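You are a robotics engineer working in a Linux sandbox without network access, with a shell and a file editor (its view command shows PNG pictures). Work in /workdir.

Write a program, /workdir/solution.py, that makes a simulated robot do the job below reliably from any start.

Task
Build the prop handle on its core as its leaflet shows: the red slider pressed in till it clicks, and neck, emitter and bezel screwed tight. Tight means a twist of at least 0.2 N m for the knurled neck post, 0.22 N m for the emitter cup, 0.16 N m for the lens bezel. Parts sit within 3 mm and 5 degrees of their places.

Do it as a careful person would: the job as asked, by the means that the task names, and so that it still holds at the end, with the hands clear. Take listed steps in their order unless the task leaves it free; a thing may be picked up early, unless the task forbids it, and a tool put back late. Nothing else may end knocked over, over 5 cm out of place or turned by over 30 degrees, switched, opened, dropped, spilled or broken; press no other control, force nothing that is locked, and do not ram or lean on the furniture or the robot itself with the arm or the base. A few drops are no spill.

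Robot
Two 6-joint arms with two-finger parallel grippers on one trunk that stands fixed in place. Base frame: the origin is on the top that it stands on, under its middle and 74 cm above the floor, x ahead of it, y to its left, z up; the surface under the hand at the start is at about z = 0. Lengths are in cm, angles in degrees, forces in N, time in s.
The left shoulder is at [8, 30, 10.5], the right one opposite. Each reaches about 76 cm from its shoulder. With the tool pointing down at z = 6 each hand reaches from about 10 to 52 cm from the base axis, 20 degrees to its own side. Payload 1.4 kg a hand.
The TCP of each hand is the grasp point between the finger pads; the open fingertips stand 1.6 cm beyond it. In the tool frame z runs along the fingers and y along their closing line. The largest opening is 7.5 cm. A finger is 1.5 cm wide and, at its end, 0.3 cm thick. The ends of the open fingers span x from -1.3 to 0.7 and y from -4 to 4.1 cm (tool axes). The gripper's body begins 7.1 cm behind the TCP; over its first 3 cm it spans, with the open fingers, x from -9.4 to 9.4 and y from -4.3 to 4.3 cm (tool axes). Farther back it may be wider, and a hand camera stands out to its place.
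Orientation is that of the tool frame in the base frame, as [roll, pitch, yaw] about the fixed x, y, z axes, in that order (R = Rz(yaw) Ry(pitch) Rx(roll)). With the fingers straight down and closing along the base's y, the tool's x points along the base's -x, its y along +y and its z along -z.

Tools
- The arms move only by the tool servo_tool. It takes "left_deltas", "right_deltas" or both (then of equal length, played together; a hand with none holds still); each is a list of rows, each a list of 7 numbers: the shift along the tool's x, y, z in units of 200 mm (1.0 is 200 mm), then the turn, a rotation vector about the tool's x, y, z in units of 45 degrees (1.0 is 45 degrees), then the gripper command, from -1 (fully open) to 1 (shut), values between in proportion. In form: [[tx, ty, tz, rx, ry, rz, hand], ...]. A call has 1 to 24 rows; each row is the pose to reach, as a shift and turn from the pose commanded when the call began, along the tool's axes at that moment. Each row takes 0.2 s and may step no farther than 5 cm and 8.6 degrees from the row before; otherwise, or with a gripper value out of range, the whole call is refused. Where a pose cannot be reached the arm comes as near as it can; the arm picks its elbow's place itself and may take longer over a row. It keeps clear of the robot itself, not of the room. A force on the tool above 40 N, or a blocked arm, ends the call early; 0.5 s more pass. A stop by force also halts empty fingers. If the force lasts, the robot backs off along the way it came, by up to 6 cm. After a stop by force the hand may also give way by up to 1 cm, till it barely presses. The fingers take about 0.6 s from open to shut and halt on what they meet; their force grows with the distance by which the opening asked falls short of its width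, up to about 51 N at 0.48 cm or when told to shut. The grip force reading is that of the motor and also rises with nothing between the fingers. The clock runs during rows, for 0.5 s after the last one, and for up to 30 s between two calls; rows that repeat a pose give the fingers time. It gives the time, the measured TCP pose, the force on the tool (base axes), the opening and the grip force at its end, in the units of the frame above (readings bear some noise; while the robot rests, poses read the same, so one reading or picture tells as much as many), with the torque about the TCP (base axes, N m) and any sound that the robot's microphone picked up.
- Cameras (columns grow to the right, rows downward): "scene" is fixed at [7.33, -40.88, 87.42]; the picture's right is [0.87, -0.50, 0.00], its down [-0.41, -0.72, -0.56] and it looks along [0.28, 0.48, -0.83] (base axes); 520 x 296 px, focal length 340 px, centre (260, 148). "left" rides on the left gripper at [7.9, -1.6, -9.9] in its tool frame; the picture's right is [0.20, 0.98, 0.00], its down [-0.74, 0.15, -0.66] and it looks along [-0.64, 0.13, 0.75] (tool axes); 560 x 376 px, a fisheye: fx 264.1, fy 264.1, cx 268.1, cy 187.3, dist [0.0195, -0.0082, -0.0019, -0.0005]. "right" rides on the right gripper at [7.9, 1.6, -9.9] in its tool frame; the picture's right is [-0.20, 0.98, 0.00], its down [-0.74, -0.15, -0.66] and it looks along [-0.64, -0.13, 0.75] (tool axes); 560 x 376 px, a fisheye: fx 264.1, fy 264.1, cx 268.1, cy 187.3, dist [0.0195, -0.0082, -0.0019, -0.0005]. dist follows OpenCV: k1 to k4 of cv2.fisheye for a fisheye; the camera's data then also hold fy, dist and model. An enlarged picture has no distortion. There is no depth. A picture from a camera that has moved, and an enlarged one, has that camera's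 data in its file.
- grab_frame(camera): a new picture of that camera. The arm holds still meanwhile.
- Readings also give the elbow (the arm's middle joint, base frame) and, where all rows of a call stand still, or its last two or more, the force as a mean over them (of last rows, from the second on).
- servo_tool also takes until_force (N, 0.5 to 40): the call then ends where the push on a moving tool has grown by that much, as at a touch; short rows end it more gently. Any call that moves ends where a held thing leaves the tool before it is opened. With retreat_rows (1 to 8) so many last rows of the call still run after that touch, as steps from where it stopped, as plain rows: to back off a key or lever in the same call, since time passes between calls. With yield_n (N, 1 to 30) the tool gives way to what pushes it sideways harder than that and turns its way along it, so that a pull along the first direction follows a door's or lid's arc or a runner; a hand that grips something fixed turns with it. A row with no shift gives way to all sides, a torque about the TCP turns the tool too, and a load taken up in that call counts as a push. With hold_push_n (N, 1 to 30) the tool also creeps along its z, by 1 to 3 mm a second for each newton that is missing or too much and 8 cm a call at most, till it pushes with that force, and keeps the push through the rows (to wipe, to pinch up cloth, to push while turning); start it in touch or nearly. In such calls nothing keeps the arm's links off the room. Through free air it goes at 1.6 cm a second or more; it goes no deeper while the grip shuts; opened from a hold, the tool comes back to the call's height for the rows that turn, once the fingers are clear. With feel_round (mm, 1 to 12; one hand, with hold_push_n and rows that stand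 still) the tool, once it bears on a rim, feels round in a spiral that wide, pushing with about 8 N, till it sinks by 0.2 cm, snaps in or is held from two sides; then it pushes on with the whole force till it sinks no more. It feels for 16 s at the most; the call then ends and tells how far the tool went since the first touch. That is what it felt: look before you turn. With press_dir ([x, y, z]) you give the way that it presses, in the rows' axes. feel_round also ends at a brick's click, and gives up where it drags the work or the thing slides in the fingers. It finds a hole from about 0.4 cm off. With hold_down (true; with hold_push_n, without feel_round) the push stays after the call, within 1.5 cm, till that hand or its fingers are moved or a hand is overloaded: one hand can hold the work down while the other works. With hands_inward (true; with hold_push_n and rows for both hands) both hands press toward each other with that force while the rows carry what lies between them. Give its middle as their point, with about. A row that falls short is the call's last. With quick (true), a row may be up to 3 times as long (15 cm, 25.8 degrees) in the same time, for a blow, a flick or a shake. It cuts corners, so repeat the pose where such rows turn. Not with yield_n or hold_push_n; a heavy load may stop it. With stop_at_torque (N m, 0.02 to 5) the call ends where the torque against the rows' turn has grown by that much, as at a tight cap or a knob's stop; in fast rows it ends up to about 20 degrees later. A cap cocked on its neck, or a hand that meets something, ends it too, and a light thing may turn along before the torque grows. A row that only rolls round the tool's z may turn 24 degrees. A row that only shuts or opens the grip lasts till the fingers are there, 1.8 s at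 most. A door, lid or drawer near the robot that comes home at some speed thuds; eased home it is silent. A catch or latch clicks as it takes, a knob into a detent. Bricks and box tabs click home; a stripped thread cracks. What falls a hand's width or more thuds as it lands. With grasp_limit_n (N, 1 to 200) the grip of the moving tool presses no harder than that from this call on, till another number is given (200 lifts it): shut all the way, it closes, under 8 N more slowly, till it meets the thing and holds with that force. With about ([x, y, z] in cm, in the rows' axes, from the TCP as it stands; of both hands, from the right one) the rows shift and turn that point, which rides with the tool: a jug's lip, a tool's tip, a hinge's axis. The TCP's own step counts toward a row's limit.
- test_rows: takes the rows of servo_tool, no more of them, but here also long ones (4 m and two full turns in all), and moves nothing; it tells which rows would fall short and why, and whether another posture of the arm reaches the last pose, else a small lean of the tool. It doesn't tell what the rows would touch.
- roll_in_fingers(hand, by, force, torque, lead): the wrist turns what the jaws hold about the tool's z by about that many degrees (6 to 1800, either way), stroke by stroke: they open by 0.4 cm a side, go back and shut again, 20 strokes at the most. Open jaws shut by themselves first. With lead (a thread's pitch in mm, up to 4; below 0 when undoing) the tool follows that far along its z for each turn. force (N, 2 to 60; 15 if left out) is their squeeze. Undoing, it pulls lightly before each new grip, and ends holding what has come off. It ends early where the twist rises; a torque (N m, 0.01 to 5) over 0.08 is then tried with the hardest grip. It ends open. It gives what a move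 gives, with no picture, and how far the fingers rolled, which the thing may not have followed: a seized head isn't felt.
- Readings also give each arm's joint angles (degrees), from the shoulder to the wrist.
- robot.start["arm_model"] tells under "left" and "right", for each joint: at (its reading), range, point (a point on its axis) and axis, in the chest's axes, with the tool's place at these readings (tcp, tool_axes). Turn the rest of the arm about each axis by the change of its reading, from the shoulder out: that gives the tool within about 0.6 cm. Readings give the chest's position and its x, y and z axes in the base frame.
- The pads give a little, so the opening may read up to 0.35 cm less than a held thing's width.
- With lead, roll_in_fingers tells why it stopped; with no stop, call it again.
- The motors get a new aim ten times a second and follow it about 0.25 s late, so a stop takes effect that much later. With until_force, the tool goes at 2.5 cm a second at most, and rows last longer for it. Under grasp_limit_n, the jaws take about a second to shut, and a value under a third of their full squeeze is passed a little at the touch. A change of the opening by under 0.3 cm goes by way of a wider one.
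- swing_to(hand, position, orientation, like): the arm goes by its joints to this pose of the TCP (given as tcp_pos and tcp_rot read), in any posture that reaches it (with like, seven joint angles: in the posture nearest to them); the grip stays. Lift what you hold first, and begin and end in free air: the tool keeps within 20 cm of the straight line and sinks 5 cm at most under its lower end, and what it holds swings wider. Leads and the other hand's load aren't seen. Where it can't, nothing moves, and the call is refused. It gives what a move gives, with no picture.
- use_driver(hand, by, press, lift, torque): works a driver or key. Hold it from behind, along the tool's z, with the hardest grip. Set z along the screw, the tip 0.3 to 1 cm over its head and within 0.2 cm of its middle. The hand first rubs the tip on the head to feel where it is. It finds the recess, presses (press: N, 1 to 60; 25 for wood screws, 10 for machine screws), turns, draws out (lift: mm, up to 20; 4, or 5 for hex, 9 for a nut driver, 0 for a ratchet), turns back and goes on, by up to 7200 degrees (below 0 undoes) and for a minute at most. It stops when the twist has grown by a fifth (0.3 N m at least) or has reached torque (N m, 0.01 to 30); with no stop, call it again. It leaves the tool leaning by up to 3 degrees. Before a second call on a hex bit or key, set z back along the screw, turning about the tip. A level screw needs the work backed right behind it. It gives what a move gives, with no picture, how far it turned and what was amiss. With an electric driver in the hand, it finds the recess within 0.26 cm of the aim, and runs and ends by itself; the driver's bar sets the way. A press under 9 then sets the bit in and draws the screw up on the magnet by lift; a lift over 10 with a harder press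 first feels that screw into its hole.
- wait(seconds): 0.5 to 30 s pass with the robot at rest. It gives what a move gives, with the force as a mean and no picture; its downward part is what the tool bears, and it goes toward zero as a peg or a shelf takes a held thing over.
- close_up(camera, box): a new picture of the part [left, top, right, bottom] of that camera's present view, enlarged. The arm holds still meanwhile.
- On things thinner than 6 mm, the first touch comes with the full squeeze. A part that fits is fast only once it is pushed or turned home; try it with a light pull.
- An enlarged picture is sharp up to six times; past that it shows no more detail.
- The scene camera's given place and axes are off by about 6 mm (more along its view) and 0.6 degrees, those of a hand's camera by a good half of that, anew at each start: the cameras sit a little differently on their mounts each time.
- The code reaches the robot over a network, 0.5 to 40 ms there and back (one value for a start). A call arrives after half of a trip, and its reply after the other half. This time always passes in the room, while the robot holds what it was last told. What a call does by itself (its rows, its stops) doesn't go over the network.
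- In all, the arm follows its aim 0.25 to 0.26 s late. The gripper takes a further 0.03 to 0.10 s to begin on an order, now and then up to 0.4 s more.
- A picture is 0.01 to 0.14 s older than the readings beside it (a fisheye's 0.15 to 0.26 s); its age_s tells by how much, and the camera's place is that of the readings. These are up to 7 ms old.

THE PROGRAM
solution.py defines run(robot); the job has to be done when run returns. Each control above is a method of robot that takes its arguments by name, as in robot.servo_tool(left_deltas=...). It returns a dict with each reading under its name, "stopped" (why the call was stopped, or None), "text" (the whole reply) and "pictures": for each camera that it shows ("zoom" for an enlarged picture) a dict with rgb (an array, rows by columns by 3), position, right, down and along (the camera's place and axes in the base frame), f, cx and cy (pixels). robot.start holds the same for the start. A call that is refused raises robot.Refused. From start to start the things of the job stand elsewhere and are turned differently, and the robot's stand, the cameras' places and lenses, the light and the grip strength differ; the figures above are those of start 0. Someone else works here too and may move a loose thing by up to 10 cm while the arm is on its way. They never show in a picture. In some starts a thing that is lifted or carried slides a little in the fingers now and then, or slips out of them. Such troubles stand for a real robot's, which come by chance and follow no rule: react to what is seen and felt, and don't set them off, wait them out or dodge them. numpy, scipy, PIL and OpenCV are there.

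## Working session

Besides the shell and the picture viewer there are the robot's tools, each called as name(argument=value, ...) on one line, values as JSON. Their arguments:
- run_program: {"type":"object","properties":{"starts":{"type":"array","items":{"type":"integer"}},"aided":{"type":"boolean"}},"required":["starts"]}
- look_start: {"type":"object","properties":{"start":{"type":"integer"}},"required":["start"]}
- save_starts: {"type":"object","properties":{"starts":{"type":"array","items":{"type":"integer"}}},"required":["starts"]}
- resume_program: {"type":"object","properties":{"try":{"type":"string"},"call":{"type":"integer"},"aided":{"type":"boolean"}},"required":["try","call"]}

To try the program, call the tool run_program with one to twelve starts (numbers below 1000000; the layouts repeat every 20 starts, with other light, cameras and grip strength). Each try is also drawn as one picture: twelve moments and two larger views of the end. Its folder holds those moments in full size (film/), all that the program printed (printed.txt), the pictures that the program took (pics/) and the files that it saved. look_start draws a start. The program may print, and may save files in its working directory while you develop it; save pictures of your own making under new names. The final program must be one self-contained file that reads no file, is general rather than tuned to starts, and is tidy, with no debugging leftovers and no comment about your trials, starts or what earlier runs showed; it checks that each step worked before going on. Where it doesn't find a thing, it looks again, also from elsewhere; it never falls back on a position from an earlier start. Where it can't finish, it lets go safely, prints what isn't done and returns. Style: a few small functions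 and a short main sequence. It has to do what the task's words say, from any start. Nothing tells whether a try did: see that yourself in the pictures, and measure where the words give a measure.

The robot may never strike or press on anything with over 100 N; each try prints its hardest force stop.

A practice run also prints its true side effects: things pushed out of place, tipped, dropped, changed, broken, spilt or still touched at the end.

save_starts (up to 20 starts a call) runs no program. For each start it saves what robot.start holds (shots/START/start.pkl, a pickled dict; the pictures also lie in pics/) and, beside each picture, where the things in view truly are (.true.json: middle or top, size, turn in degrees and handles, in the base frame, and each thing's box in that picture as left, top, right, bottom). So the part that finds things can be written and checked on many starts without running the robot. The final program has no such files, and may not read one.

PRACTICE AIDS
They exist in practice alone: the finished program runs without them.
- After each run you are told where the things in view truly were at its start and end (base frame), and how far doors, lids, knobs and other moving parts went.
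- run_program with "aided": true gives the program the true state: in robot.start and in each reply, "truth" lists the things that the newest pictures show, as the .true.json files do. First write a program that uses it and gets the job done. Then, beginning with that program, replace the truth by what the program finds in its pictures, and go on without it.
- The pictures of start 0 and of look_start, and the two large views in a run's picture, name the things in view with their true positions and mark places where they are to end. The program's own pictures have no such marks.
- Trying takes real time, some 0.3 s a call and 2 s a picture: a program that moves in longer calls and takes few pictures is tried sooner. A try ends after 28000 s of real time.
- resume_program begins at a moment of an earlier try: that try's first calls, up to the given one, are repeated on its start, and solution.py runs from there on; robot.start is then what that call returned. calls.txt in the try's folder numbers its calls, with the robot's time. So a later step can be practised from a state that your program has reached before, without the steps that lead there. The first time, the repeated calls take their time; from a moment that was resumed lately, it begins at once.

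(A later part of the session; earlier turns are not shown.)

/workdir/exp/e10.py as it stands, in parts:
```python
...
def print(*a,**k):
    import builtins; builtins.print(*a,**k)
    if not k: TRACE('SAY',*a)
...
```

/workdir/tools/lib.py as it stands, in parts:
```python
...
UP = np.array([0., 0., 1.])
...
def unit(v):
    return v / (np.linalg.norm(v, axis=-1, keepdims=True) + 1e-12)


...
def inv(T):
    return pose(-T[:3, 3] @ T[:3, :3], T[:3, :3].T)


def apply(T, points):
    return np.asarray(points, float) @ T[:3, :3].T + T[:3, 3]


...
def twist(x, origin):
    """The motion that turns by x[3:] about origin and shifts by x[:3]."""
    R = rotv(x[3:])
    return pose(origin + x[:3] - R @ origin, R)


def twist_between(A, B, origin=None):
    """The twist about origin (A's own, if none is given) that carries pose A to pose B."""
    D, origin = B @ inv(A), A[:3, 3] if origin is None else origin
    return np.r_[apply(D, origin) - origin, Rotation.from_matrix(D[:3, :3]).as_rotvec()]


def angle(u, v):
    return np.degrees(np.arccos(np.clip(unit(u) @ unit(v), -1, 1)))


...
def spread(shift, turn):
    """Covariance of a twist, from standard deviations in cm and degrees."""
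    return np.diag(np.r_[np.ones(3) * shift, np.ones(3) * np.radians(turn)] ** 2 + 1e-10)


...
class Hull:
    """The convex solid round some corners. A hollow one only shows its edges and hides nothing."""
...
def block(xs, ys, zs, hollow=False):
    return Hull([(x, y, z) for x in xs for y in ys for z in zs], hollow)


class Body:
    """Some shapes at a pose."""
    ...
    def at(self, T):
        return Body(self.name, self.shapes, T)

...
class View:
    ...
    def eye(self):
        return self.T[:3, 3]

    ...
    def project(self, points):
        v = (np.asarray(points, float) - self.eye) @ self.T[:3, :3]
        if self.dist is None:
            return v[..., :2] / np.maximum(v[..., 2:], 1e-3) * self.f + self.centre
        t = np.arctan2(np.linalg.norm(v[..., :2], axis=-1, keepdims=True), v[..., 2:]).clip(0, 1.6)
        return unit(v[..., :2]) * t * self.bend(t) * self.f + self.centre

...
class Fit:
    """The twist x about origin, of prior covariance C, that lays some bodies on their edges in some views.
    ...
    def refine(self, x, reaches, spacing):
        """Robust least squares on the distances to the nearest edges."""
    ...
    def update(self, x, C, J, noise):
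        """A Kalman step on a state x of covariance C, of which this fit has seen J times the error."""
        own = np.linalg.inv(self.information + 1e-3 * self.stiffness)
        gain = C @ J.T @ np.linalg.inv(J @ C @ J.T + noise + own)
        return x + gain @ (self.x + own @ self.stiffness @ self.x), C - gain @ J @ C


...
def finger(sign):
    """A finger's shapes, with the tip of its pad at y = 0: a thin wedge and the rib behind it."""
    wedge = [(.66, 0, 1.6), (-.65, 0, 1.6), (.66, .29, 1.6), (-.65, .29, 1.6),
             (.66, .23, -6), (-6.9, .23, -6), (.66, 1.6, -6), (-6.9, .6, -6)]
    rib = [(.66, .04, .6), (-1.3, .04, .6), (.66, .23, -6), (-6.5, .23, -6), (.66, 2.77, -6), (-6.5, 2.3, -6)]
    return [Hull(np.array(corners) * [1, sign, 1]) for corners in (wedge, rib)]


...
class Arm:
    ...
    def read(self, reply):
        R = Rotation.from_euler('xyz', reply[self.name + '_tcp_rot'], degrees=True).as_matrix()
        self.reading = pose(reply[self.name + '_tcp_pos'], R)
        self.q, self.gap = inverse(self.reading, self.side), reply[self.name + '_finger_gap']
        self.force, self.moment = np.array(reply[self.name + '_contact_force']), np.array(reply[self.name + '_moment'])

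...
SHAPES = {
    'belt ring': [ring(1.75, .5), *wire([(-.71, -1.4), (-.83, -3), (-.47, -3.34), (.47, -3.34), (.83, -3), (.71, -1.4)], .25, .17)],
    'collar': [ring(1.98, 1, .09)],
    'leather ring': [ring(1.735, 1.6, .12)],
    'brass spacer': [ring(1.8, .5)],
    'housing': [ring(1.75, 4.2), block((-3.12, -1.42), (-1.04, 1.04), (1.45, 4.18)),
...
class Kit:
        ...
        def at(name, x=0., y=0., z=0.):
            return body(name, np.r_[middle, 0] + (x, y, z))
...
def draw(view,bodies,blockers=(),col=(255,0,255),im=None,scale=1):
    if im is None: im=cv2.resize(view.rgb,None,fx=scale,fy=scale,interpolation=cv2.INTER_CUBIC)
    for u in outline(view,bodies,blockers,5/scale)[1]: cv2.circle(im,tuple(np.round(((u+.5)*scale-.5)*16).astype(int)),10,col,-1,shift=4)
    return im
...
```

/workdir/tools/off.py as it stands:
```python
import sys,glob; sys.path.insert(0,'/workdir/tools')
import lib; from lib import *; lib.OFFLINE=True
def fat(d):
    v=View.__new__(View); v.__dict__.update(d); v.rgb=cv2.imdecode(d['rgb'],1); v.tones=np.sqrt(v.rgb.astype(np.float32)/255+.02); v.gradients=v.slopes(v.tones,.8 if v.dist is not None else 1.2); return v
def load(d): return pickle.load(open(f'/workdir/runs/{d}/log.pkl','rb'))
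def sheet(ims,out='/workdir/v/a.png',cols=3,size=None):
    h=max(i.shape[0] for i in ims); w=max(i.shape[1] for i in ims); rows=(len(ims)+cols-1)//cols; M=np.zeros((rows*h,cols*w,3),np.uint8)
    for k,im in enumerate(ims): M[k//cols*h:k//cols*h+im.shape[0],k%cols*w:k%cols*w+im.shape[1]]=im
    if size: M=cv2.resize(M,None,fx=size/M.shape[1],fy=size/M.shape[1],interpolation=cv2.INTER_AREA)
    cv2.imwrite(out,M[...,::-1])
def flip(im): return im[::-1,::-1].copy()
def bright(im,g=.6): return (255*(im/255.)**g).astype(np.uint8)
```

```bash
cd /workdir && export OMP_NUM_THREADS=1 OPENBLAS_NUM_THREADS=1; python3 - <<'EOF'
import json,sys,glob
names=set()
for f in glob.glob(f'/workdir/shots/*/**/*.true.json',recursive=True):
    t=json.load(open(f)); t=t['things'] if isinstance(t,dict) and 'things' in t else t
    names|={x['name'] for x in t}
print(names)
EOF
grep -h "RECOGNISE bezel" runs/0[23]*/trace.txt | cut -c1-150 | awk '!/None/' | head -50; cat tools/rec.py; ls runs
```

```text
{'small cooling fin', 'belt ring', 'emitter cup', 'switch housing', 'large cooling fin', 'leather grip ring', 'green lens', 'copper ring', 'switch slider', 'knurled neck post', 'lamp module', 'ribbed collar', 'medium cooling fin', 'brass spacer'}
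[37] RECOGNISE bezel [ 18.96 -20.11   0.23] (array([ 18.1 , -20.03,   1.28]), 0) cpu 2.7
[44] RECOGNISE bezel [ 14.21 -21.1    0.13] (array([ 13.55, -20.04,   1.36]), 0) cpu 2.3
[49] RECOGNISE bezel [ 46.66 -19.63   1.3 ] (array([ 44.11, -19.5 ,   2.52]), 0) cpu 2.6
[37] RECOGNISE bezel [ 18.95 -20.12   0.22] (array([ 18.1 , -20.07,   1.28]), 0) cpu 2.4
[44] RECOGNISE bezel [ 46.18 -30.61   1.3 ] (array([ 43.86, -30.11,   2.51]), 0) cpu 2.7
[38] RECOGNISE bezel [ 19.27 -35.37   1.26] (array([ 18.97, -32.93,   2.53]), 0) cpu 2.1
[38] RECOGNISE bezel [ 31.19 -30.58   1.3 ] (array([ 29.71, -30.08,   2.52]), 0) cpu 2.5
[39] RECOGNISE bezel [ 44.11 -39.11   0.84] (array([ 41.42, -37.72,   2.55]), 0) cpu 2.0
[39] RECOGNISE bezel [ 44.62 -32.32   1.3 ] (array([ 42.57, -31.75,   2.55]), 0) cpu 2.7
[44] RECOGNISE bezel [ 46.22 -24.71   1.3 ] (array([ 44.24, -24.83,   2.55]), 0) cpu 3.2
[38] RECOGNISE bezel [ 51.88 -10.7    1.3 ] (array([ 49.8 , -11.72,   2.55]), 0) cpu 2.5
[39] RECOGNISE bezel [ 20.42 -19.6    0.41] (array([ 20.08, -19.32,   1.93]), 19) cpu 5.8
[792] RECOGNISE bezel [ 20.08 -19.32   1.93] (array([ 20.  , -19.42,   1.93]), 20) cpu 10.2
[808] RECOGNISE bezel [14.26  3.45  0.1 ] (array([13.55,  2.09,  2.12]), 90) cpu 9.5
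[811] RECOGNISE bezel [13.55  2.09  2.12] (array([13.52,  1.96,  2.16]), 90) cpu 9.6
[827] RECOGNISE bezel [14.1   0.35  0.1 ] (array([14.45,  1.74,  2.07]), 90) cpu 9.9
[833] RECOGNISE bezel [14.45  1.74  2.07] (array([14.52,  1.88,  2.1 ]), 90) cpu 10.0
[847] RECOGNISE bezel [14.75  3.41  0.1 ] (array([14.02,  2.06,  1.96]), 90) cpu 11.3
[853] RECOGNISE bezel [14.02  2.06  1.96] (array([13.95,  1.84,  2.1 ]), 90) cpu 7.8
[870] RECOGNISE bezel [14.5  -0.43  0.1 ] (array([14.08, -1.92,  2.12]), 90) cpu 7.1
[876] RECOGNISE bezel [14.08 -1.92  2.12] (array([13.9 , -2.01,  2.14]), 90) cpu 8.2
[893] RECOGNISE bezel [14.8  -2.92  0.1 ] (array([13.93, -1.65,  2.16]), 90) cpu 9.0
[899] RECOGNISE bezel [13.93 -1.65  2.16] (array([13.91, -1.68,  2.1 ]), 90) cpu 8.4
[54] RECOGNISE bezel [ 14.53 -33.45   0.27] (array([ 14.83, -31.7 ,   2.09]), 23) cpu 6.6
[940] RECOGNISE bezel [ 15.41 -32.87   0.43] (array([ 14.95, -31.69,   1.92]), 25) cpu 6.3
[943] RECOGNISE bezel [ 16.03 -32.93   0.69] (array([ 15.03, -31.68,   1.99]), 25) cpu 6.0
[951] RECOGNISE bezel [ 17.17 -33.45   1.3 ] (array([ 15.07, -31.66,   2.03]), 25) cpu 6.0
[960] RECOGNISE bezel [ 14.45 -32.12   0.27] (array([ 15.53, -31.68,   3.16]), 27) cpu 7.4
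[967] RECOGNISE bezel [ 15.53 -31.68   3.16] (array([ 14.81, -31.71,   2.04]), 25) cpu 9.9
[976] RECOGNISE bezel [ 14.59 -32.49   0.3 ] (array([ 15.31, -31.49,   2.69]), 25) cpu 7.7
[982] RECOGNISE bezel [ 15.31 -31.49   2.69] (array([ 15.07, -31.67,   2.04]), 25) cpu 9.3
[991] RECOGNISE bezel [ 15.   -32.19   0.39] (array([ 14.89, -31.73,   2.04]), 25) cpu 8.6
[1019] RECOGNISE bezel [ 14.44 -32.22   0.27] (array([ 15.57, -31.57,   3.24]), 26) cpu 8.1
[48] RECOGNISE bezel [ 49.89 -16.16   1.3 ] (array([ 48.45, -16.88,   2.55]), 0) cpu 6.2
[48] RECOGNISE bezel [ 44.46 -20.33   1.3 ] (array([ 43.03, -19.79,   2.55]), 0) cpu 7.1
[883] RECOGNISE bezel [ 43.03 -19.79   2.55] (array([ 43.13, -19.83,   2.55]), 0) cpu 7.9
[900] RECOGNISE bezel [14.39  2.82  0.1 ] (array([13.83,  1.87,  1.35]), 0) cpu 7.2
[906] RECOGNISE bezel [13.83  1.87  1.35] (array([14.01,  1.55,  1.35]), 0) cpu 9.0
[921] RECOGNISE bezel [13.71 -3.04  0.1 ] (array([14.06, -1.97,  1.35]), 0) cpu 9.0
[927] RECOGNISE bezel [14.06 -1.97  1.35] (array([14.1 , -2.04,  1.35]), 0) cpu 10.3
[941] RECOGNISE bezel [14.41 -2.79  0.1 ] (array([13.96, -1.89,  1.35]), 0) cpu 9.1
[944] RECOGNISE bezel [13.96 -1.89  1.35] (array([14.02, -1.96,  1.35]), 0) cpu 11.2
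[960] RECOGNISE bezel [14.31 -2.83  0.1 ] (array([14.05, -1.86,  1.35]), 0) cpu 11.3
[966] RECOGNISE bezel [14.05 -1.86  1.35] (array([13.9 , -1.71,  1.35]), 0) cpu 11.2
[983] RECOGNISE bezel [14.46  3.15  0.1 ] (array([13.87,  2.23,  1.35]), 0) cpu 10.2
[987] RECOGNISE bezel [13.87  2.23  1.35] (array([13.9 ,  2.1 ,  1.35]), 0) cpu 10.6
[1003] RECOGNISE bezel [14.47  3.2   0.1 ] (array([13.95,  2.1 ,  1.35]), 0) cpu 10.9
[1009] RECOGNISE bezel [13.95  2.1   1.35] (array([14.  ,  1.72,  1.35]), 0) cpu 11.1
[1026] RECOGNISE bezel [14.43 -2.85  0.1 ] (array([13.91, -1.92,  1.35]), 0) cpu 11.2
import sys; sys.path.insert(0,'/workdir/tools')
from off import *
ims=[]
for a in sys.argv[1:]:
    d=pickle.load(open(a if a.endswith('pkl') else '/workdir/runs/%s_start%s/rec/%04d.pkl'%(*a.split('/')[:2],int(a.split('/')[2])),'rb')); v=fat(d['view']); kit=Kit(d['K']); B=lambda l:[Body(n,SHAPES[n],T) for n,T in l]
    kit.parts,kit.stack=B(d['parts']),B(d['stack']); t=time.time()
    p=recognise(v,d['name'],d['spot'],kit,[])
    f=p and Fit([v],[p],p.middle,spread(.02,.2),kit.obstacles())
    print(a,d['name'],d['spot'],p and (p.p,round(p.tilt),round(f.score,2),f.count),round(time.time()-t,1))
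    ims.append(cv2.resize(flip(draw(v,[p] if p else [body('peg',d['spot']-2*UP)])),(330,330)))
sheet(ims,cols=4)
002_start1
003_start0
004_start0
005_start0
006_start0
007_start0
008_start0
008_start4
009_start0
009_start4
009_start5
010_start0
010_start10
010_start11
010_start4
010_start5
010_start7
011_start0
012_start0
013_start0
014_start0
014_start4
014_start5
015_start0
015_start27
016_start0
016_start13
016_start2
017_start0
017_start13
017_start2
018_start0
019_start0
019_start13
019_start2
019_start3
020_start13
021_start0
021_start13
021_start2
022_start13
023_start2
024_start20
024_start21
024_start22
024_start23
024_start25
024_start26
024_start28
024_start29
024_start31
024_start32
024_start33
024_start34
026_start22
026_start23
026_start29
026_start33
027_start20
027_start22
027_start33
028_start20
028_start21
028_start23
028_start24
028_start25
028_start26
028_start27
028_start28
028_start30
028_start31
028_start32
028_start35
029_start20
030_start28
031_start44
031_start46
031_start49
031_start53
```

```bash
cd /workdir && export OMP_NUM_THREADS=1 OPENBLAS_NUM_THREADS=1; for s in 44 46 49 53; do echo == $s; awk '/MOUNT slider/,/MOUNT copper/' runs/031_start$s/trace.txt | grep -E "fit .* slider|MEASURE|DOWN|CHOOSE|SAY|SEAT" | cut -c1-200; done; cat tools/opt.py
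```

```text
== 44
[316] CHOOSE slider right heading 90 lean 40 cpu 0.0
[321] fit 126 slider s=0.54 x=[-0.01 -0.06  0.04] [0.13 0.65 2.58] cpu 0.1
[333] fit 128 slider s=0.65 x=[-0.04 -0.07  0.11] [ 2.56  0.08 -0.31] cpu 0.1
[334] fit 130 slider s=0.54 x=[-0.06  0.02  0.03] [-2.47  0.46 -0.49] cpu 0.1
[334] MEASURE slider seen 2 change [-0.06  0.01  0.12] [ 0.6   0.34 -0.42] at [-2.5   0.1  17.87] tilt 0.9 
[338] DOWN slider [ 0.09 -0.06  0.11] (np.float64(2.0), 0.1, 0.9)
[343] fit 132 slider s=0.52 x=[ 0.02 -0.01 -0.04] [0.01 0.16 4.23] cpu 0.1
[344] fit 134 slider s=0.93 x=[ 0.01 -0.02 -0.16] [-0.09  0.02 -4.31] cpu 0.1
[346] fit 136 slider s=0.61 x=[-0.    0.   -0.02] [ 0.02 -0.11  2.62] cpu 0.1
[346] SEAT slider 2.7 
== 46
[345] CHOOSE slider right heading 0 lean 40 cpu 0.0
[351] fit 144 slider s=0.71 x=[ 0.11 -0.12 -0.04] [-0.6   0.15 -4.5 ] cpu 0.1
[362] fit 146 slider s=0.56 x=[ 0.31 -0.09 -0.07] [-0.19  2.51 -2.82] cpu 0.1
[363] fit 148 slider s=0.38 x=[-0.22 -0.13  0.01] [-0.27 -1.04  0.41] cpu 0.1
[363] MEASURE slider seen 2 change [-0.15 -0.05  0.08] [-0.3   1.49 -1.97] at [-2.58 -0.09 17.87] tilt 1.7 
[366] fit 150 slider s=0.70 x=[ 0.3  -0.04 -0.09] [ 0.09 -0.87 -1.08] cpu 0.1
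[367] fit 152 slider s=0.39 x=[-0.1  -0.09 -0.03] [-0.18  0.2   0.26] cpu 0.1
[367] MEASURE slider seen 2 change [ 0.01 -0.    0.02] [-0.02 -0.71 -0.39] at [-2.46  0.02 17.5 ] tilt 0.5 
[373] fit 154 slider s=0.74 x=[ 0.38 -0.01 -0.14] [ 0.43  1.99 -1.13] cpu 0.1
[374] fit 156 slider s=0.33 x=[-0.23 -0.11  0.02] [-0.   -0.91  0.07] cpu 0.1
[374] MEASURE slider seen 2 change [-0.09  0.04  0.01] [ 0.3   1.21 -0.85] at [-2.63  0.1  17.76] tilt 1.4 
[381] fit 158 slider s=0.63 x=[ 0.3  -0.02 -0.09] [-0.45  6.36 -0.33] cpu 0.1
[382] fit 160 slider s=0.18 x=[-0.06  0.03  0.04] [ 0.01 -0.27  0.  ] cpu 0.1
[382] MEASURE slider seen 1 change [-0.14 -0.03 -0.01] [-0.41  6.19 -0.26] at [-2.78 -0.11 17.62] tilt 6.4 
[388] fit 162 slider s=0.73 x=[ 0.11  0.03 -0.08] [1.02 1.69 4.36] cpu 0.1
[389] fit 164 slider s=0.22 x=[-0.04 -0.06 -0.01] [ 0.   -0.76  0.05] cpu 0.1
[389] MEASURE slider seen 1 change [ 0.    0.08 -0.08] [0.91 1.67 3.93] at [-2.6   0.01 17.23] tilt 1.8 
[394] fit 166 slider s=0.71 x=[ 0.28 -0.04 -0.03] [-0.18 -2.12 -4.09] cpu 0.1
[395] fit 168 slider s=0.22 x=[-0.2   0.07  0.08] [-0.07  0.01  0.09] cpu 0.1
[395] MEASURE slider seen 1 change [ 0.34 -0.05 -0.01] [-0.17 -2.09 -3.68] at [-2.21  0.   17.36] tilt 2.1 
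[401] fit 170 slider s=0.74 x=[-0.21 -0.02  0.  ] [-0.16 -8.44 -0.24] cpu 0.1
[402] fit 172 slider s=0.45 x=[-0.41 -0.03  0.09] [-0.4  -0.03  0.21] cpu 0.1
[402] MEASURE slider seen 2 change [-0.14 -0.01  0.19] [-0.31 -8.48 -0.1 ] at [-2.73 -0.09 17.53] tilt 8.4 
[406] fit 174 slider s=0.70 x=[-0.09  0.03 -0.04] [-0.45  0.84  0.19] cpu 0.1
[407] fit 176 slider s=0.49 x=[ 0.09  0.02 -0.02] [-0.08 -0.61  0.31] cpu 0.1
[407] MEASURE slider seen 2 change [ 0.03  0.01 -0.09] [-0.25  0.41  0.19] at [-2.52  0.04 17.23] tilt 0.5 
[411] DOWN slider [-0.11 -0.01  0.08] (np.float64(2.0), 0.1, 0.9)
[416] fit 178 slider s=0.56 x=[ 0.01 -0.09 -0.05] [ 0.14 -0.05  5.26] cpu 0.1
[417] fit 180 slider s=0.45 x=[-0.04 -0.01  0.02] [0.08 0.18 1.79] cpu 0.1
[417] SEAT slider 1.5 
== 49
[321] CHOOSE slider right heading 0 lean 40 cpu 0.0
[327] fit 134 slider s=0.78 x=[ 0.08 -0.01  0.03] [-0.38  0.09 -2.85] cpu 0.1
[338] fit 136 slider s=0.75 x=[0.02 0.01 0.01] [-0.38  2.13 -2.74] cpu 0.1
[339] fit 138 slider s=0.52 x=[-0.24  0.07  0.09] [-0.06 -1.46  0.23] cpu 0.1
[339] MEASURE slider seen 2 change [-0.26  0.03  0.1 ] [-0.37  0.97 -2.  ] at [-2.69 -0.1  17.84] tilt 1.2 ([30.9, -1.1, 19.6], -89.0, 1)
[342] fit 140 slider s=0.79 x=[0.16 0.04 0.01] [-0.22 -1.   -0.48] cpu 0.1
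[343] fit 142 slider s=0.43 x=[-0.06 -0.34 -0.08] [-0.23 -0.49  1.35] cpu 0.1
[343] MEASURE slider seen 2 change [0.   0.04 0.09] [-0.16 -1.24  0.26] at [-2.45  0.04 17.53] tilt 1.3 ([31.0, -0.9, 19.2], -88.0, 1)
[348] DOWN slider [-0.   -0.03  0.12] (np.float64(2.0), 0.1, 0.9)
[353] fit 144 slider s=0.73 x=[ 0.   -0.02 -0.04] [ 0.02 -0.   -0.26] cpu 0.1
[353] SEAT slider -0.0 ([31.1, -1.0, 16.9], -88.0, 0)
== 53
[361] CHOOSE slider left heading -90 lean 40 cpu 0.0
[367] fit 150 slider s=0.46 x=[0.02 0.02 0.02] [-0.11  0.44  0.39] cpu 0.1
[379] fit 152 slider s=0.58 x=[0.04 0.01 0.06] [-1.79 -0.33  0.29] cpu 0.1
[380] fit 154 slider s=0.63 x=[0.16 0.13 0.14] [1.43 0.8  0.94] cpu 0.1
[380] MEASURE slider seen 2 change [0.02 0.02 0.11] [-0.58  0.15  0.63] at [-2.42  0.05 17.85] tilt 0.9 ([31.1, 14.1, 19.5], -90.0, 0)
[384] DOWN slider [-0.01 -0.03  0.24] (np.float64(2.0), 0.1, 0.9)
[389] fit 156 slider s=0.35 x=[ 0.01  0.   -0.05] [-0.02 -0.03  3.61] cpu 0.1
[390] fit 158 slider s=0.79 x=[ 0.    0.01 -0.08] [-0.16 -0.02  1.12] cpu 0.1
[390] SEAT slider 1.7 ([31.0, 14.0, 16.9], -90.0, 0)
import sys; sys.path.insert(0,'/workdir/tools')
from off import *
import re
name=sys.argv[1]
def cup(r1,c1,z1,r2,z2,z3,r3,z4,r4,z5,r5): return [Lathe((0,0),(r1-c1,0),(r1,c1),(r1,z1),(r2,z2),(r2,z3),(r3,z4),(r4,z4),(r4,z5),(r5,z5),(r5,1.8),(0,1.8))]
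def lamp(r,c,z1,ri,z2): return [Lathe((0,0),(r-c,0),(r,c),(r,z1),(ri,z2),(ri,1.7),(0,1.7))]
def lens(r0,c,z0,r1,z1,r2,z2,r3,z3,top): return [Lathe((0,0),(r0-c,0),(r0,c),(r0,z0),(r1,z0),(r1,z1),(r2,z1),(r2,z2),(.75*r2,r3),(.4*r2,z3),(0,top))]
def bezel(r,c,z1,r1,top,ri,zi): return [Lathe((1.75,0),(r-c,0),(r,c),(r,z1),(r1,top),(ri,top),(ri,zi),(1.75,zi),(1.75,0))]
P={'cup':([1.3,.06,.6,2.1,1.2,2.42,2.02,2.5,1.66,3.2,1.42],()),'lamp':([1.335,.06,2.22,.95,2.29],()),'lens':([.88,.09,.6,1.335,1.35,1.02,1.6,1.85,2,2.05],()),'bezel':([2.14,.08,2.62,2.07,2.7,1.1,2.3],())}
make=globals()[name]; p=np.array(P[name][0]); data=[]
def B(l): return [Body(n,finger(1 if 0 else s) if n=='finger' else SHAPES[n],T) for (n,T),s in zip(l,[-1,1]*99)]
for f in sorted(glob.glob('/workdir/runs/03[1-9]_*/fits/*.pkl')):
    d=pickle.load(open(f,'rb')); ns=[n for n,_ in d['bodies']]
    if name in ns and d['views'][0]['dist'] is None and d['score']>.25 and (len(ns)==1 or name in ns[-2:]):
        M=twist(d['x'],d['origin']); bs=[Body(n,SHAPES[n],M@T) for n,T in d['bodies']]
        data.append((d['views'][0],[b for b in bs if b.name==name][0].T,B(d['blockers'])+[b for b in bs[-3:] if b.name!=name]))
rng=np.random.default_rng(0); data=[data[i] for i in rng.permutation(len(data))[:26]]; data=[[fat(v),T,[b for b in bl if b.name=='finger' or abs(b.p[2]-T[2,3])<5]] for v,T,bl in data]
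def score(p,keep=False):
    sh=make(*p); out=[]
    for e in data:
        f=Fit.__new__(Fit); b=Body(name,sh,e[1]); f.views,f.bodies,f.origin,f.blockers=[e[0]],[b],b.middle,e[2]; f.stiffness=np.linalg.inv(spread(.1,1.5))
        x,_,s,n=f.refine(np.zeros(6),(4,2.5),4); out.append(s)
        if keep: e[1]=twist(x,f.origin)@e[1]
    return np.mean(out) if not keep else np.array(out)
print(len(data),score(p,True).round(2)); best=score(p)
for step in (.04,.02,.01):
    for i in range(len(p)):
        for sg in (1,-1):
            ok=False
            while True:
                q=p.copy(); q[i]+=sg*step; s=score(q) if q[i]>.015 else 0
                if s>best+.002: p,best,ok=q,s,True
                else: break
            if ok: break
    score(p,True); best=score(p); print(step,round(best,3),p.round(3).tolist(),flush=True)
print(score(p,True).round(2))
```

```bash
cd /workdir && export OMP_NUM_THREADS=1 OPENBLAS_NUM_THREADS=1; grep -h -A12 '"switch slider"' shots/0/pics/*.true.json | head -30 | tr -d '\n ' | cut -c1-400; echo; cat > /tmp/v1.py <<'EOF'
import sys; sys.path.insert(0,'/workdir/tools')
from off import *
ims=[]
for a in sys.argv[1:]:
    r,n=a.split(':'); d=pickle.load(open(f'/workdir/runs/{r}/fits/{int(n):03d}.pkl','rb')); v=fat(d['views'][0]); M=twist(d['x'],d['origin'])
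    bs=[Body(n,SHAPES[n],M@T) for n,T in d['bodies']]; bl=[Body(n,finger(s) if n=='finger' else SHAPES[n],T) for (n,T),s in zip(d['blockers'],[-1,1]*99)]
    v.rgb=bright(v.rgb); im=draw(v,bs,bl,col=(0,255,0)); u=v.project(bs[0].middle).astype(int); h=int(v.f*2.6/np.linalg.norm(bs[0].middle-v.eye))
    for x in (v.rgb,im):
        x=np.pad(x,((h,h),(h,h),(0,0)))[u[1]:u[1]+2*h,u[0]:u[0]+2*h]; ims.append(cv2.resize(flip(x),(400,400),interpolation=cv2.INTER_CUBIC))
sheet(ims,cols=4)
EOF
python3 /tmp/v1.py 031_start46:150 031_start46:152 031_start46:160 031_start49:138 031_start44:130 031_start44:134
```

```text
(no output)
```

View /workdir/v/a.png

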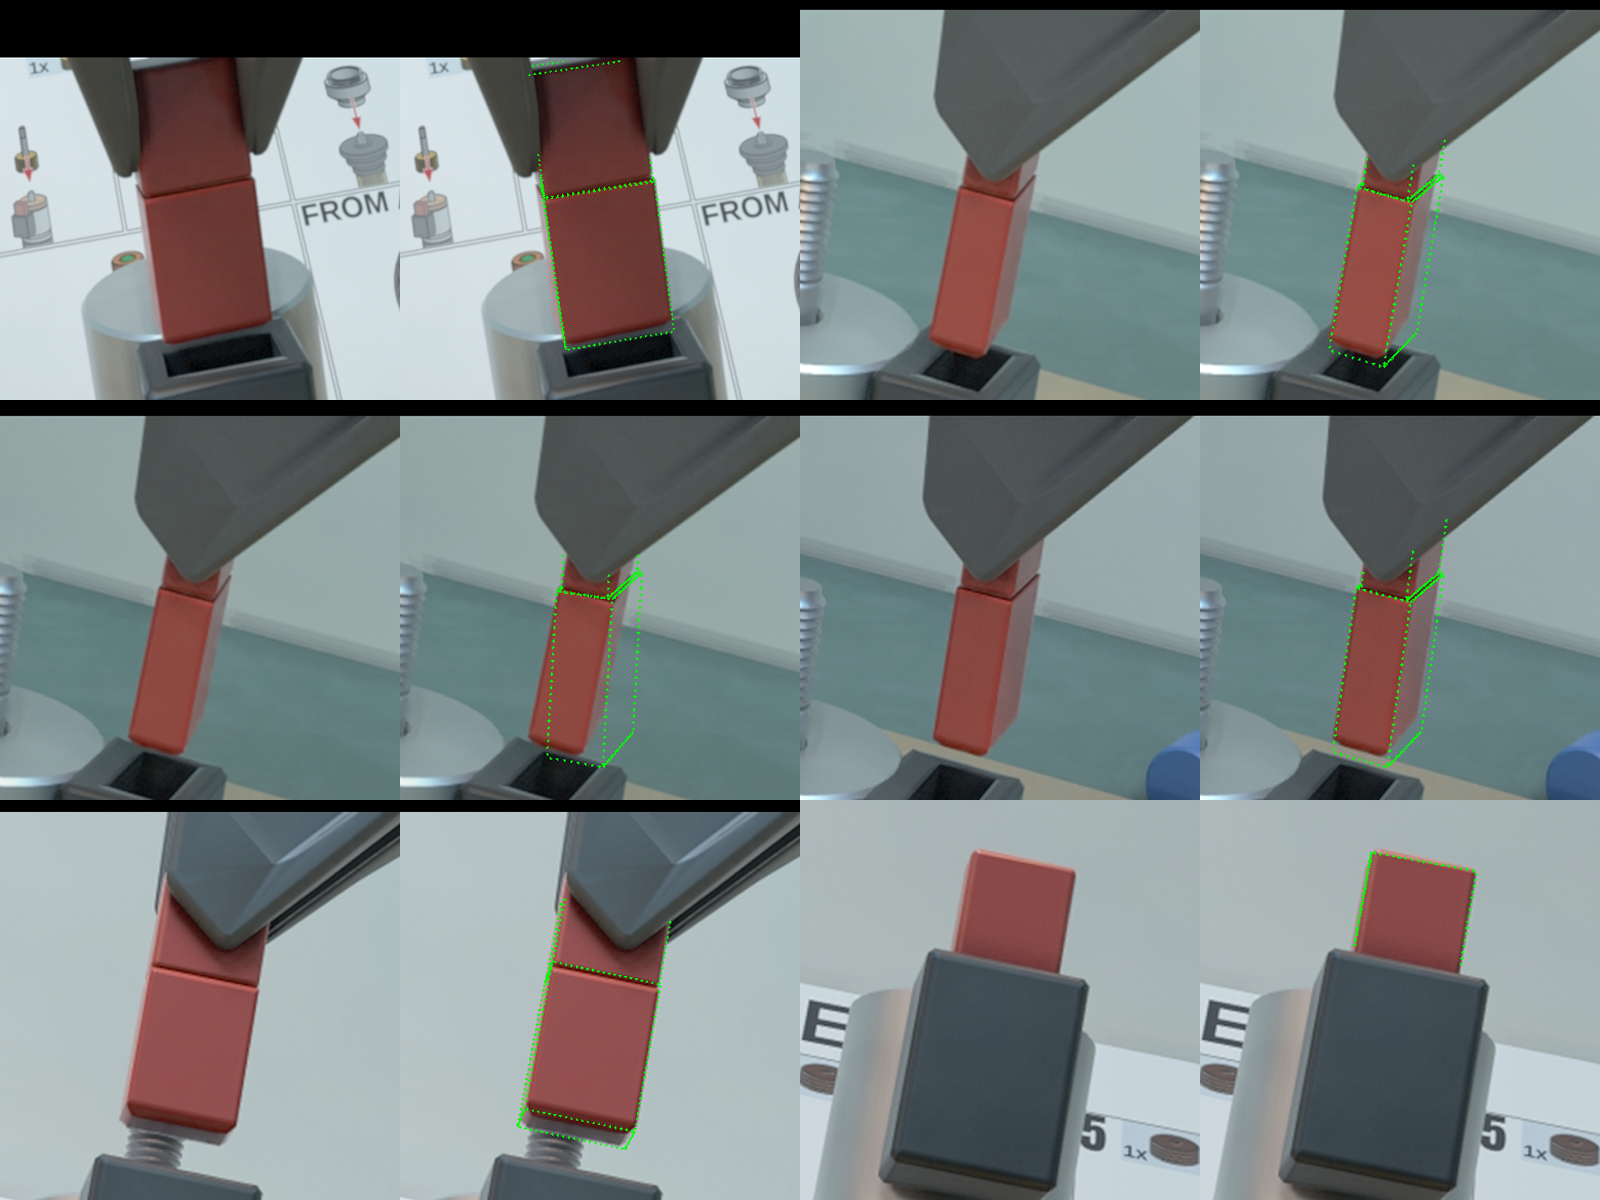

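```bash
cd /workdir && export OMP_NUM_THREADS=1 OPENBLAS_NUM_THREADS=1; python3 - <<'EOF'
import json,glob
for f in sorted(glob.glob('/workdir/shots/*/**/*.true.json',recursive=True))[:12]:
    t=json.load(open(f)); t=t['things'] if isinstance(t,dict) and 'things' in t else t
    for x in t:
        if 'slider' in x['name']: print(x); break
EOF
cat > tools/opt2.py <<'EOF'
import sys; sys.path.insert(0,'/workdir/tools')
from off import *
def make(b,a,c,h,b2,a2,top,f):
    return [Hull([(sx*x,sy*y,z) for x,y,z in ((b-c,a-c,f),(b,a,f+c),(b,a,h)) for sx in(-1,1) for sy in(-1,1)]), block((-b2,b2),(-a2,a2),(h,top))]
def B(l): return [Body(n,finger(s) if n=='finger' else SHAPES[n],T) for (n,T),s in zip(l,[-1,1]*99)]
data=[]
for r in sorted(glob.glob('/workdir/runs/0[23]*/fits')):
    fs=[]
    for f in sorted(glob.glob(r+'/*.pkl')):
        if os.path.getsize(f)<100: continue
        d=pickle.load(open(f,'rb'))
        if [n for n,_ in d['bodies']]==['slider'] and d['bodies'][0][1][2,3]>16.5: fs.append((int(f[-7:-4]),d))
    for (i,a),(j,b) in zip(fs,fs[1:]):
        if j==i+2 and np.allclose(a['origin'],b['origin']):
            T=a['bodies'][0][1].copy(); 
            if angle(T[:3,2],UP)>3: continue
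            data.append([[fat(a['views'][0]),fat(b['views'][0])],T,B(a['blockers'])[:4]+B(a['blockers'])[-1:],r[14:-5],i])
print(len(data))
def score(p,keep=False,search=False):
    sh=make(*p); out=[]
    for e in data:
        b=Body('slider',sh,e[1])
        if search: f=Fit(e[0],[b],b.middle,spread(.2,1.5),e[2]); x,s=f.x,f.score
        else:
            f=Fit.__new__(Fit); f.views,f.bodies,f.origin,f.blockers=e[0],[b],b.middle,e[2]; f.stiffness=np.linalg.inv(spread(.1,1.5))
            x,_,s,n=f.refine(np.zeros(6),(4,2.5),4)
        out.append(s)
        if keep: e[1]=twist(x,f.origin)@e[1]
    return np.mean(out) if not keep else np.array(out)
print(score([.35,.7,.001,2,.29,.69,3.57,0],True,True).round(2))
p=np.array([.33,.68,.08,2,.28,.67,3.57,0.0]); print(score(p,True,True).round(2)); best=score(p)
for step in (.03,.015,.01):
    for i in range(len(p)):
        if i==3: continue
        for sg in (1,-1):
            ok=False
            while True:
                q=p.copy(); q[i]+=sg*step; s=score(q) if q[2]>.005 else 0
                if s>best+.002: p,best,ok=q,s,True
                else: break
            if ok: break
    score(p,True); best=score(p); print(step,round(best,3),p.round(3).tolist(),flush=True)
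print(score(p,True).round(2),[e[3:] for e in data])
ims=[]
for e in data[::max(1,len(data)//6)][:6]:
    b=Body('slider',make(*p),e[1])
    for v in e[0]:
        v.rgb=bright(v.rgb); x=draw(v,[b],e[2],col=(0,255,0)); u=v.project(b.middle).astype(int); h=int(v.f*2.2/np.linalg.norm(b.middle-v.eye))
        ims.append(cv2.resize(flip(np.pad(x,((h,h),(h,h),(0,0)))[u[1]:u[1]+2*h,u[0]:u[0]+2*h]),(400,400),interpolation=cv2.INTER_CUBIC))
sheet(ims,cols=4)
EOF
time python3 tools/opt2.py
```

```text
44
[0.67 0.54 0.55 0.57 0.57 0.58 0.58 0.56 0.58 0.59 0.56 0.7  0.68 0.61 0.55 0.59 0.64 0.59 0.64 0.59 0.58 0.64 0.58 0.56 0.61 0.66 0.67 0.58 0.63 0.67 0.59 0.63 0.58 0.6  0.61 0.53 0.52 0.48 0.46
 0.4  0.47 0.61 0.56 0.54]
[0.45 0.54 0.53 0.53 0.65 0.51 0.52 0.57 0.59 0.57 0.56 0.58 0.52 0.51 0.5  0.52 0.53 0.46 0.46 0.54 0.58 0.57 0.55 0.58 0.51 0.56 0.58 0.52 0.55 0.5  0.53 0.54 0.54 0.48 0.52 0.5  0.52 0.49 0.5
 0.48 0.54 0.53 0.52 0.49]
0.03 0.552 [0.3, 0.68, 0.08, 2.0, 0.31, 0.67, 3.6, 0.0]
0.015 0.644 [0.315, 0.695, 0.11, 2.0, 0.31, 0.685, 3.6, 0.03]
0.01 0.656 [0.325, 0.695, 0.11, 2.0, 0.31, 0.685, 3.6, 0.04]
[0.67 0.64 0.67 0.74 0.73 0.66 0.68 0.6  0.53 0.56 0.7  0.72 0.73 0.68 0.67 0.69 0.67 0.72 0.65 0.76 0.56 0.55 0.55 0.74 0.78 0.74 0.75 0.56 0.66 0.67 0.69 0.69 0.63 0.7  0.74 0.69 0.7  0.52 0.48
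 0.44 0.53 0.72 0.72 0.61] [['027_start20', 122], ['027_start33', 186], ['027_start33', 190], ['027_start33', 194], ['028_start20', 132], ['028_start21', 154], ['028_start21', 158], ['028_start23', 165], ['028_start23', 169], ['028_start23', 173], ['028_start24', 163], ['028_start24', 167], ['028_start24', 171], ['028_start25', 151], ['028_start25', 155], ['028_start25', 159], ['028_start25', 163], ['028_start26', 125], ['028_start26', 129], ['028_start27', 133], ['028_start27', 137], ['028_start27', 141], ['028_start27', 145], ['028_start28', 159], ['028_start28', 163], ['028_start30', 120], ['028_start30', 124], ['028_start31', 130], ['028_start31', 134], ['028_start31', 138], ['028_start32', 145], ['028_start32', 149], ['031_start44', 128], ['031_start46', 146], ['031_start46', 150], ['031_start46', 154], ['031_start46', 158], ['031_start46', 162], ['031_start46', 166], ['031_start46', 170], ['031_start46', 174], ['031_start49', 136], ['031_start49', 140], ['031_start53', 152]]
real	1m45.063s
user	1m1.316s
sys	0m24.158s
```

View /workdir/v/a.png

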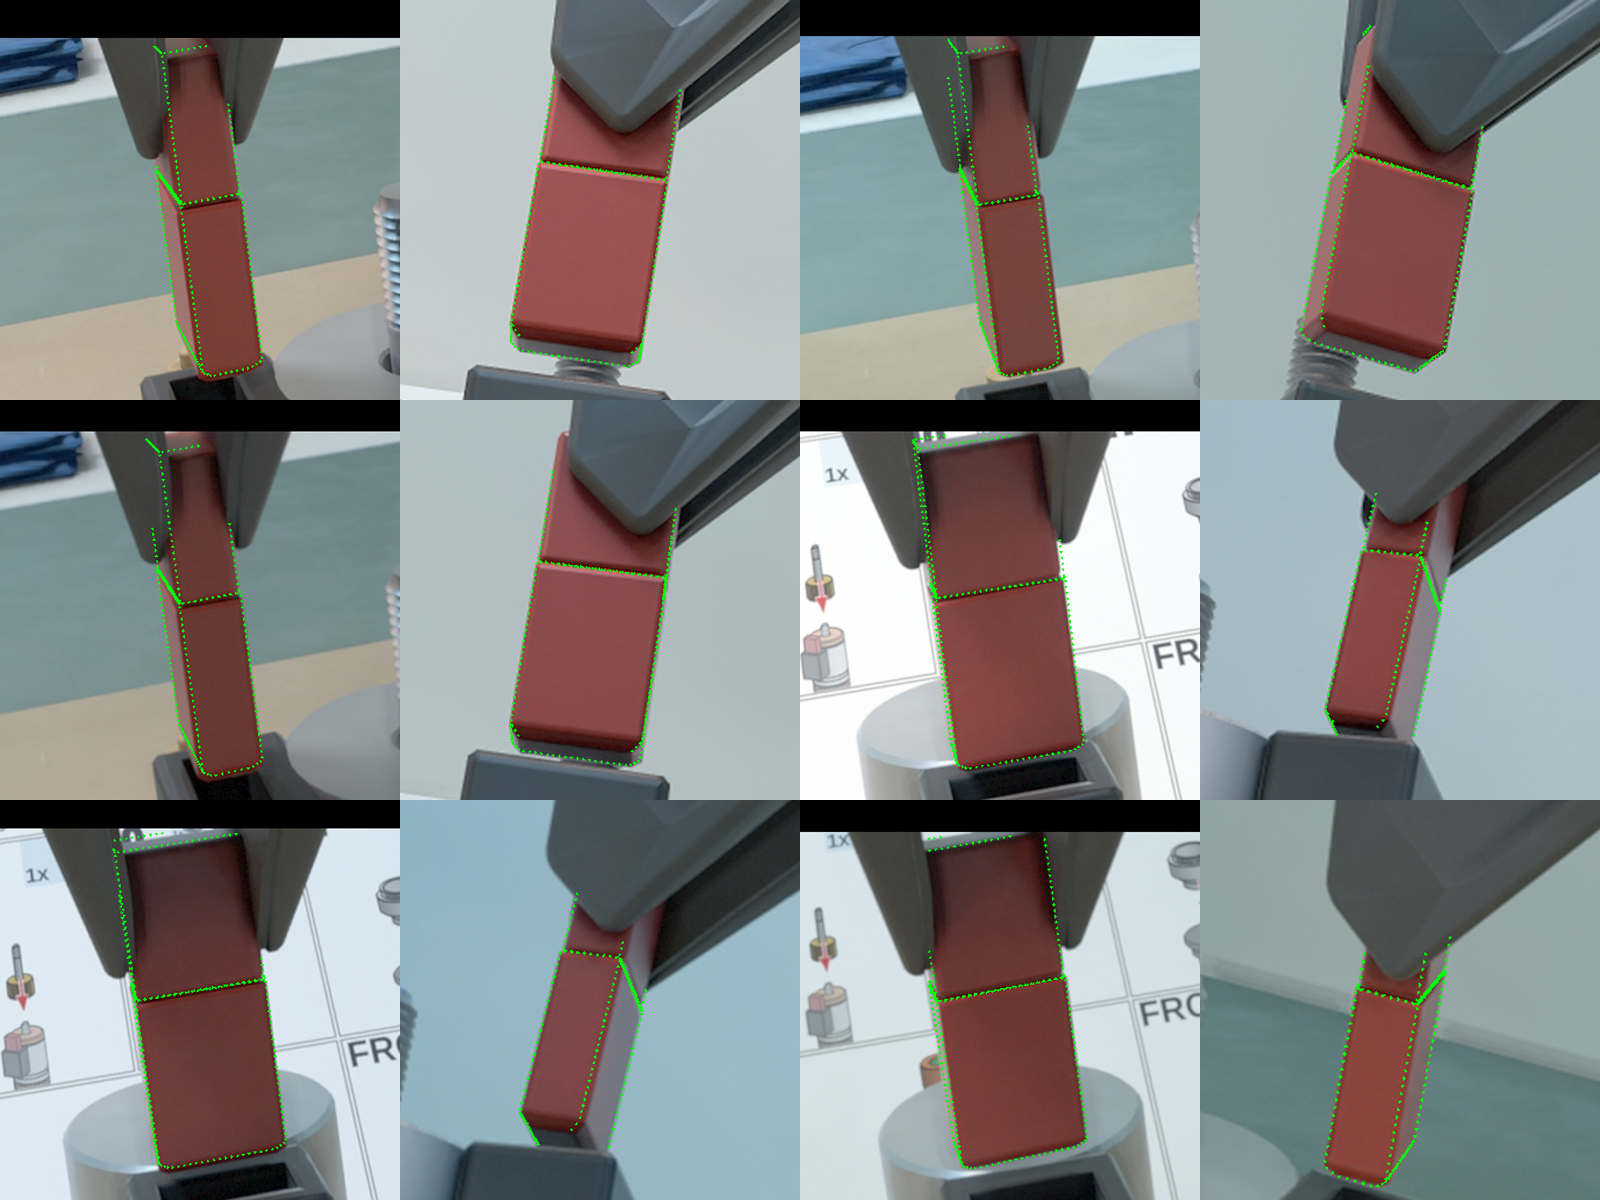

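```bash
cd /workdir && export OMP_NUM_THREADS=1 OPENBLAS_NUM_THREADS=1; cat > /tmp/o3.py <<'EOF'
src=open('/workdir/tools/opt2.py').read().split("print(score([.35")[0]
exec(src)
def make2(b,a,c,e,b2,a2,top,f):
    def box(b,a,zs): return Hull([(sx*x,sy*y,z) for z,i in zs for x,y in ((b-i-e,a-i),(b-i,a-i-e)) for sx in(-1,1) for sy in(-1,1)])
    return [box(b,a,((f,c),(f+c,0),(2-e,0),(2,e))),box(b2,a2,((2,e),(2+e,0),(top-e,0),(top,e)))]
make1=make; p1=[0.325, 0.695, 0.11, 2.0, 0.31, 0.685, 3.6, 0.04]
score(p1,True,True); print(score(p1,True).mean())
make=make2; p=np.array([.34,.71,.1,.05,.32,.7,3.6,.03]); score(p,True); best=score(p); print(best)
for step in (.02,.01,.01):
    for i in range(len(p)):
        for sg in (1,-1):
            ok=False
            while True:
                q=p.copy(); q[i]+=sg*step; s=score(q) if min(q[2:4])>.005 else 0
                if s>best+.002: p,best,ok=q,s,True
                else: break
            if ok: break
    score(p,True); best=score(p); print(step,round(best,3),p.round(3).tolist(),flush=True)
print(score(p,True).round(2))
rng=np.random.default_rng(0)
for label,sh in (('old',SHAPES['slider']),('m1',make1(*p1)),('m2',make2(*p))):
  for order in (1,-1):
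    for extra in (0,2):
        errs=[];sc=[]; rng=np.random.default_rng(0)
        for e in data:
            hand=e[2][0].T if np.linalg.norm(e[2][0].p-e[1][:3,3])<6 else e[2][2].T
            axes=np.kron(np.eye(2),hand[:3,:3]); C=axes@spread(np.array([1,.4,1])*.3,np.array([3,10,3])*.3)@axes.T; origin=apply(e[1],3.1*UP)
            held=Body('slider',sh,twist(np.linalg.cholesky(C)@rng.normal(size=6)*.6,origin)@e[1]); x=np.zeros(6)
            for view in e[0][::order]:
                moved=held.at(twist(x,origin)@held.T); noise,sight=spread(.02,.5),unit(e[1][:3,3]-view.eye); noise[:3,:3]+=.25**2*np.outer(sight,sight)
                side=unit(np.cross(sight,UP)); noise[3:,3:]+=np.radians(extra)**2*np.outer(side,side)
                fit=Fit([view],[moved],origin,C+noise,e[2]); sc.append(fit.score)
                if fit.score>.3: x,C=fit.update(x,C,np.eye(6),noise)
            d=twist_between(e[1],twist(x,origin)@held.T); errs.append(np.r_[d[:3],np.degrees(d[3:])])
        errs=np.array(errs); print(label,order,extra,'rms',np.sqrt((errs**2).mean(0)),'max',np.abs(errs).max(0),'score',np.percentile(sc,[0,10,50]).round(2),flush=True)
EOF
time python3 /tmp/o3.py
```

```text
44
0.6721981542265785
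0.6219539927981715
0.02 0.624 [0.34, 0.71, 0.1, 0.05, 0.32, 0.7, 3.6, 0.03]
0.01 0.678 [0.34, 0.7, 0.1, 0.03, 0.31, 0.7, 3.6, 0.05]
0.01 0.69 [0.34, 0.7, 0.1, 0.02, 0.31, 0.69, 3.6, 0.05]
[0.75 0.63 0.68 0.7  0.78 0.68 0.72 0.67 0.66 0.66 0.69 0.71 0.72 0.64 0.68 0.73 0.71 0.8  0.79 0.71 0.58 0.59 0.62 0.81 0.79 0.77 0.74 0.62 0.61 0.54 0.71 0.68 0.62 0.76 0.77 0.76 0.77 0.63 0.47
 0.47 0.72 0.75 0.73 0.71]
old 1 0 rms [0.07 0.06 0.08 1.46 2.24 0.89] max [0.36 0.35 0.29 8.39 8.92 2.59] score [0.18 0.45 0.61]
old 1 2 rms [0.03 0.02 0.07 0.32 1.55 0.81] max [0.14 0.04 0.31 1.16 7.14 2.4 ] score [0.23 0.51 0.64]
old -1 0 rms [0.03 0.02 0.1  0.44 1.22 0.96] max [0.12 0.06 0.27 1.08 7.41 3.06] score [0.19 0.52 0.62]
old -1 2 rms [0.03 0.01 0.09 0.33 1.12 0.84] max [0.11 0.04 0.27 0.86 7.03 2.43] score [0.2  0.53 0.64]
m1 1 0 rms [0.04 0.03 0.03 0.81 0.98 0.87] max [0.11 0.08 0.08 3.67 2.87 2.58] score [0.28 0.55 0.7 ]
m1 1 2 rms [0.03 0.01 0.04 0.42 1.1  0.88] max [0.07 0.03 0.1  2.16 6.21 2.52] score [0.31 0.58 0.71]
m1 -1 0 rms [0.03 0.02 0.03 0.33 1.22 0.83] max [0.09 0.04 0.08 1.05 7.27 2.59] score [0.32 0.57 0.72]
m1 -1 2 rms [0.03 0.01 0.03 0.28 1.19 0.83] max [0.09 0.03 0.08 0.88 7.38 2.59] score [0.31 0.58 0.73]
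m2 1 0 rms [0.03 0.02 0.06 0.32 1.49 0.62] max [0.09 0.06 0.34 0.79 5.96 2.14] score [0.31 0.57 0.75]
m2 1 2 rms [0.03 0.02 0.04 0.25 0.97 0.66] max [0.13 0.04 0.16 0.66 5.36 2.05] score [0.31 0.62 0.77]
m2 -1 0 rms [0.03 0.02 0.03 0.24 1.13 0.76] max [0.17 0.04 0.09 0.67 7.23 2.16] score [0.23 0.64 0.78]
m2 -1 2 rms [0.03 0.02 0.03 0.26 1.08 0.72] max [0.14 0.05 0.07 0.99 6.91 2.05] score [0.23 0.66 0.78]
real	2m41.591s
user	2m19.151s
sys	0m19.604s
```

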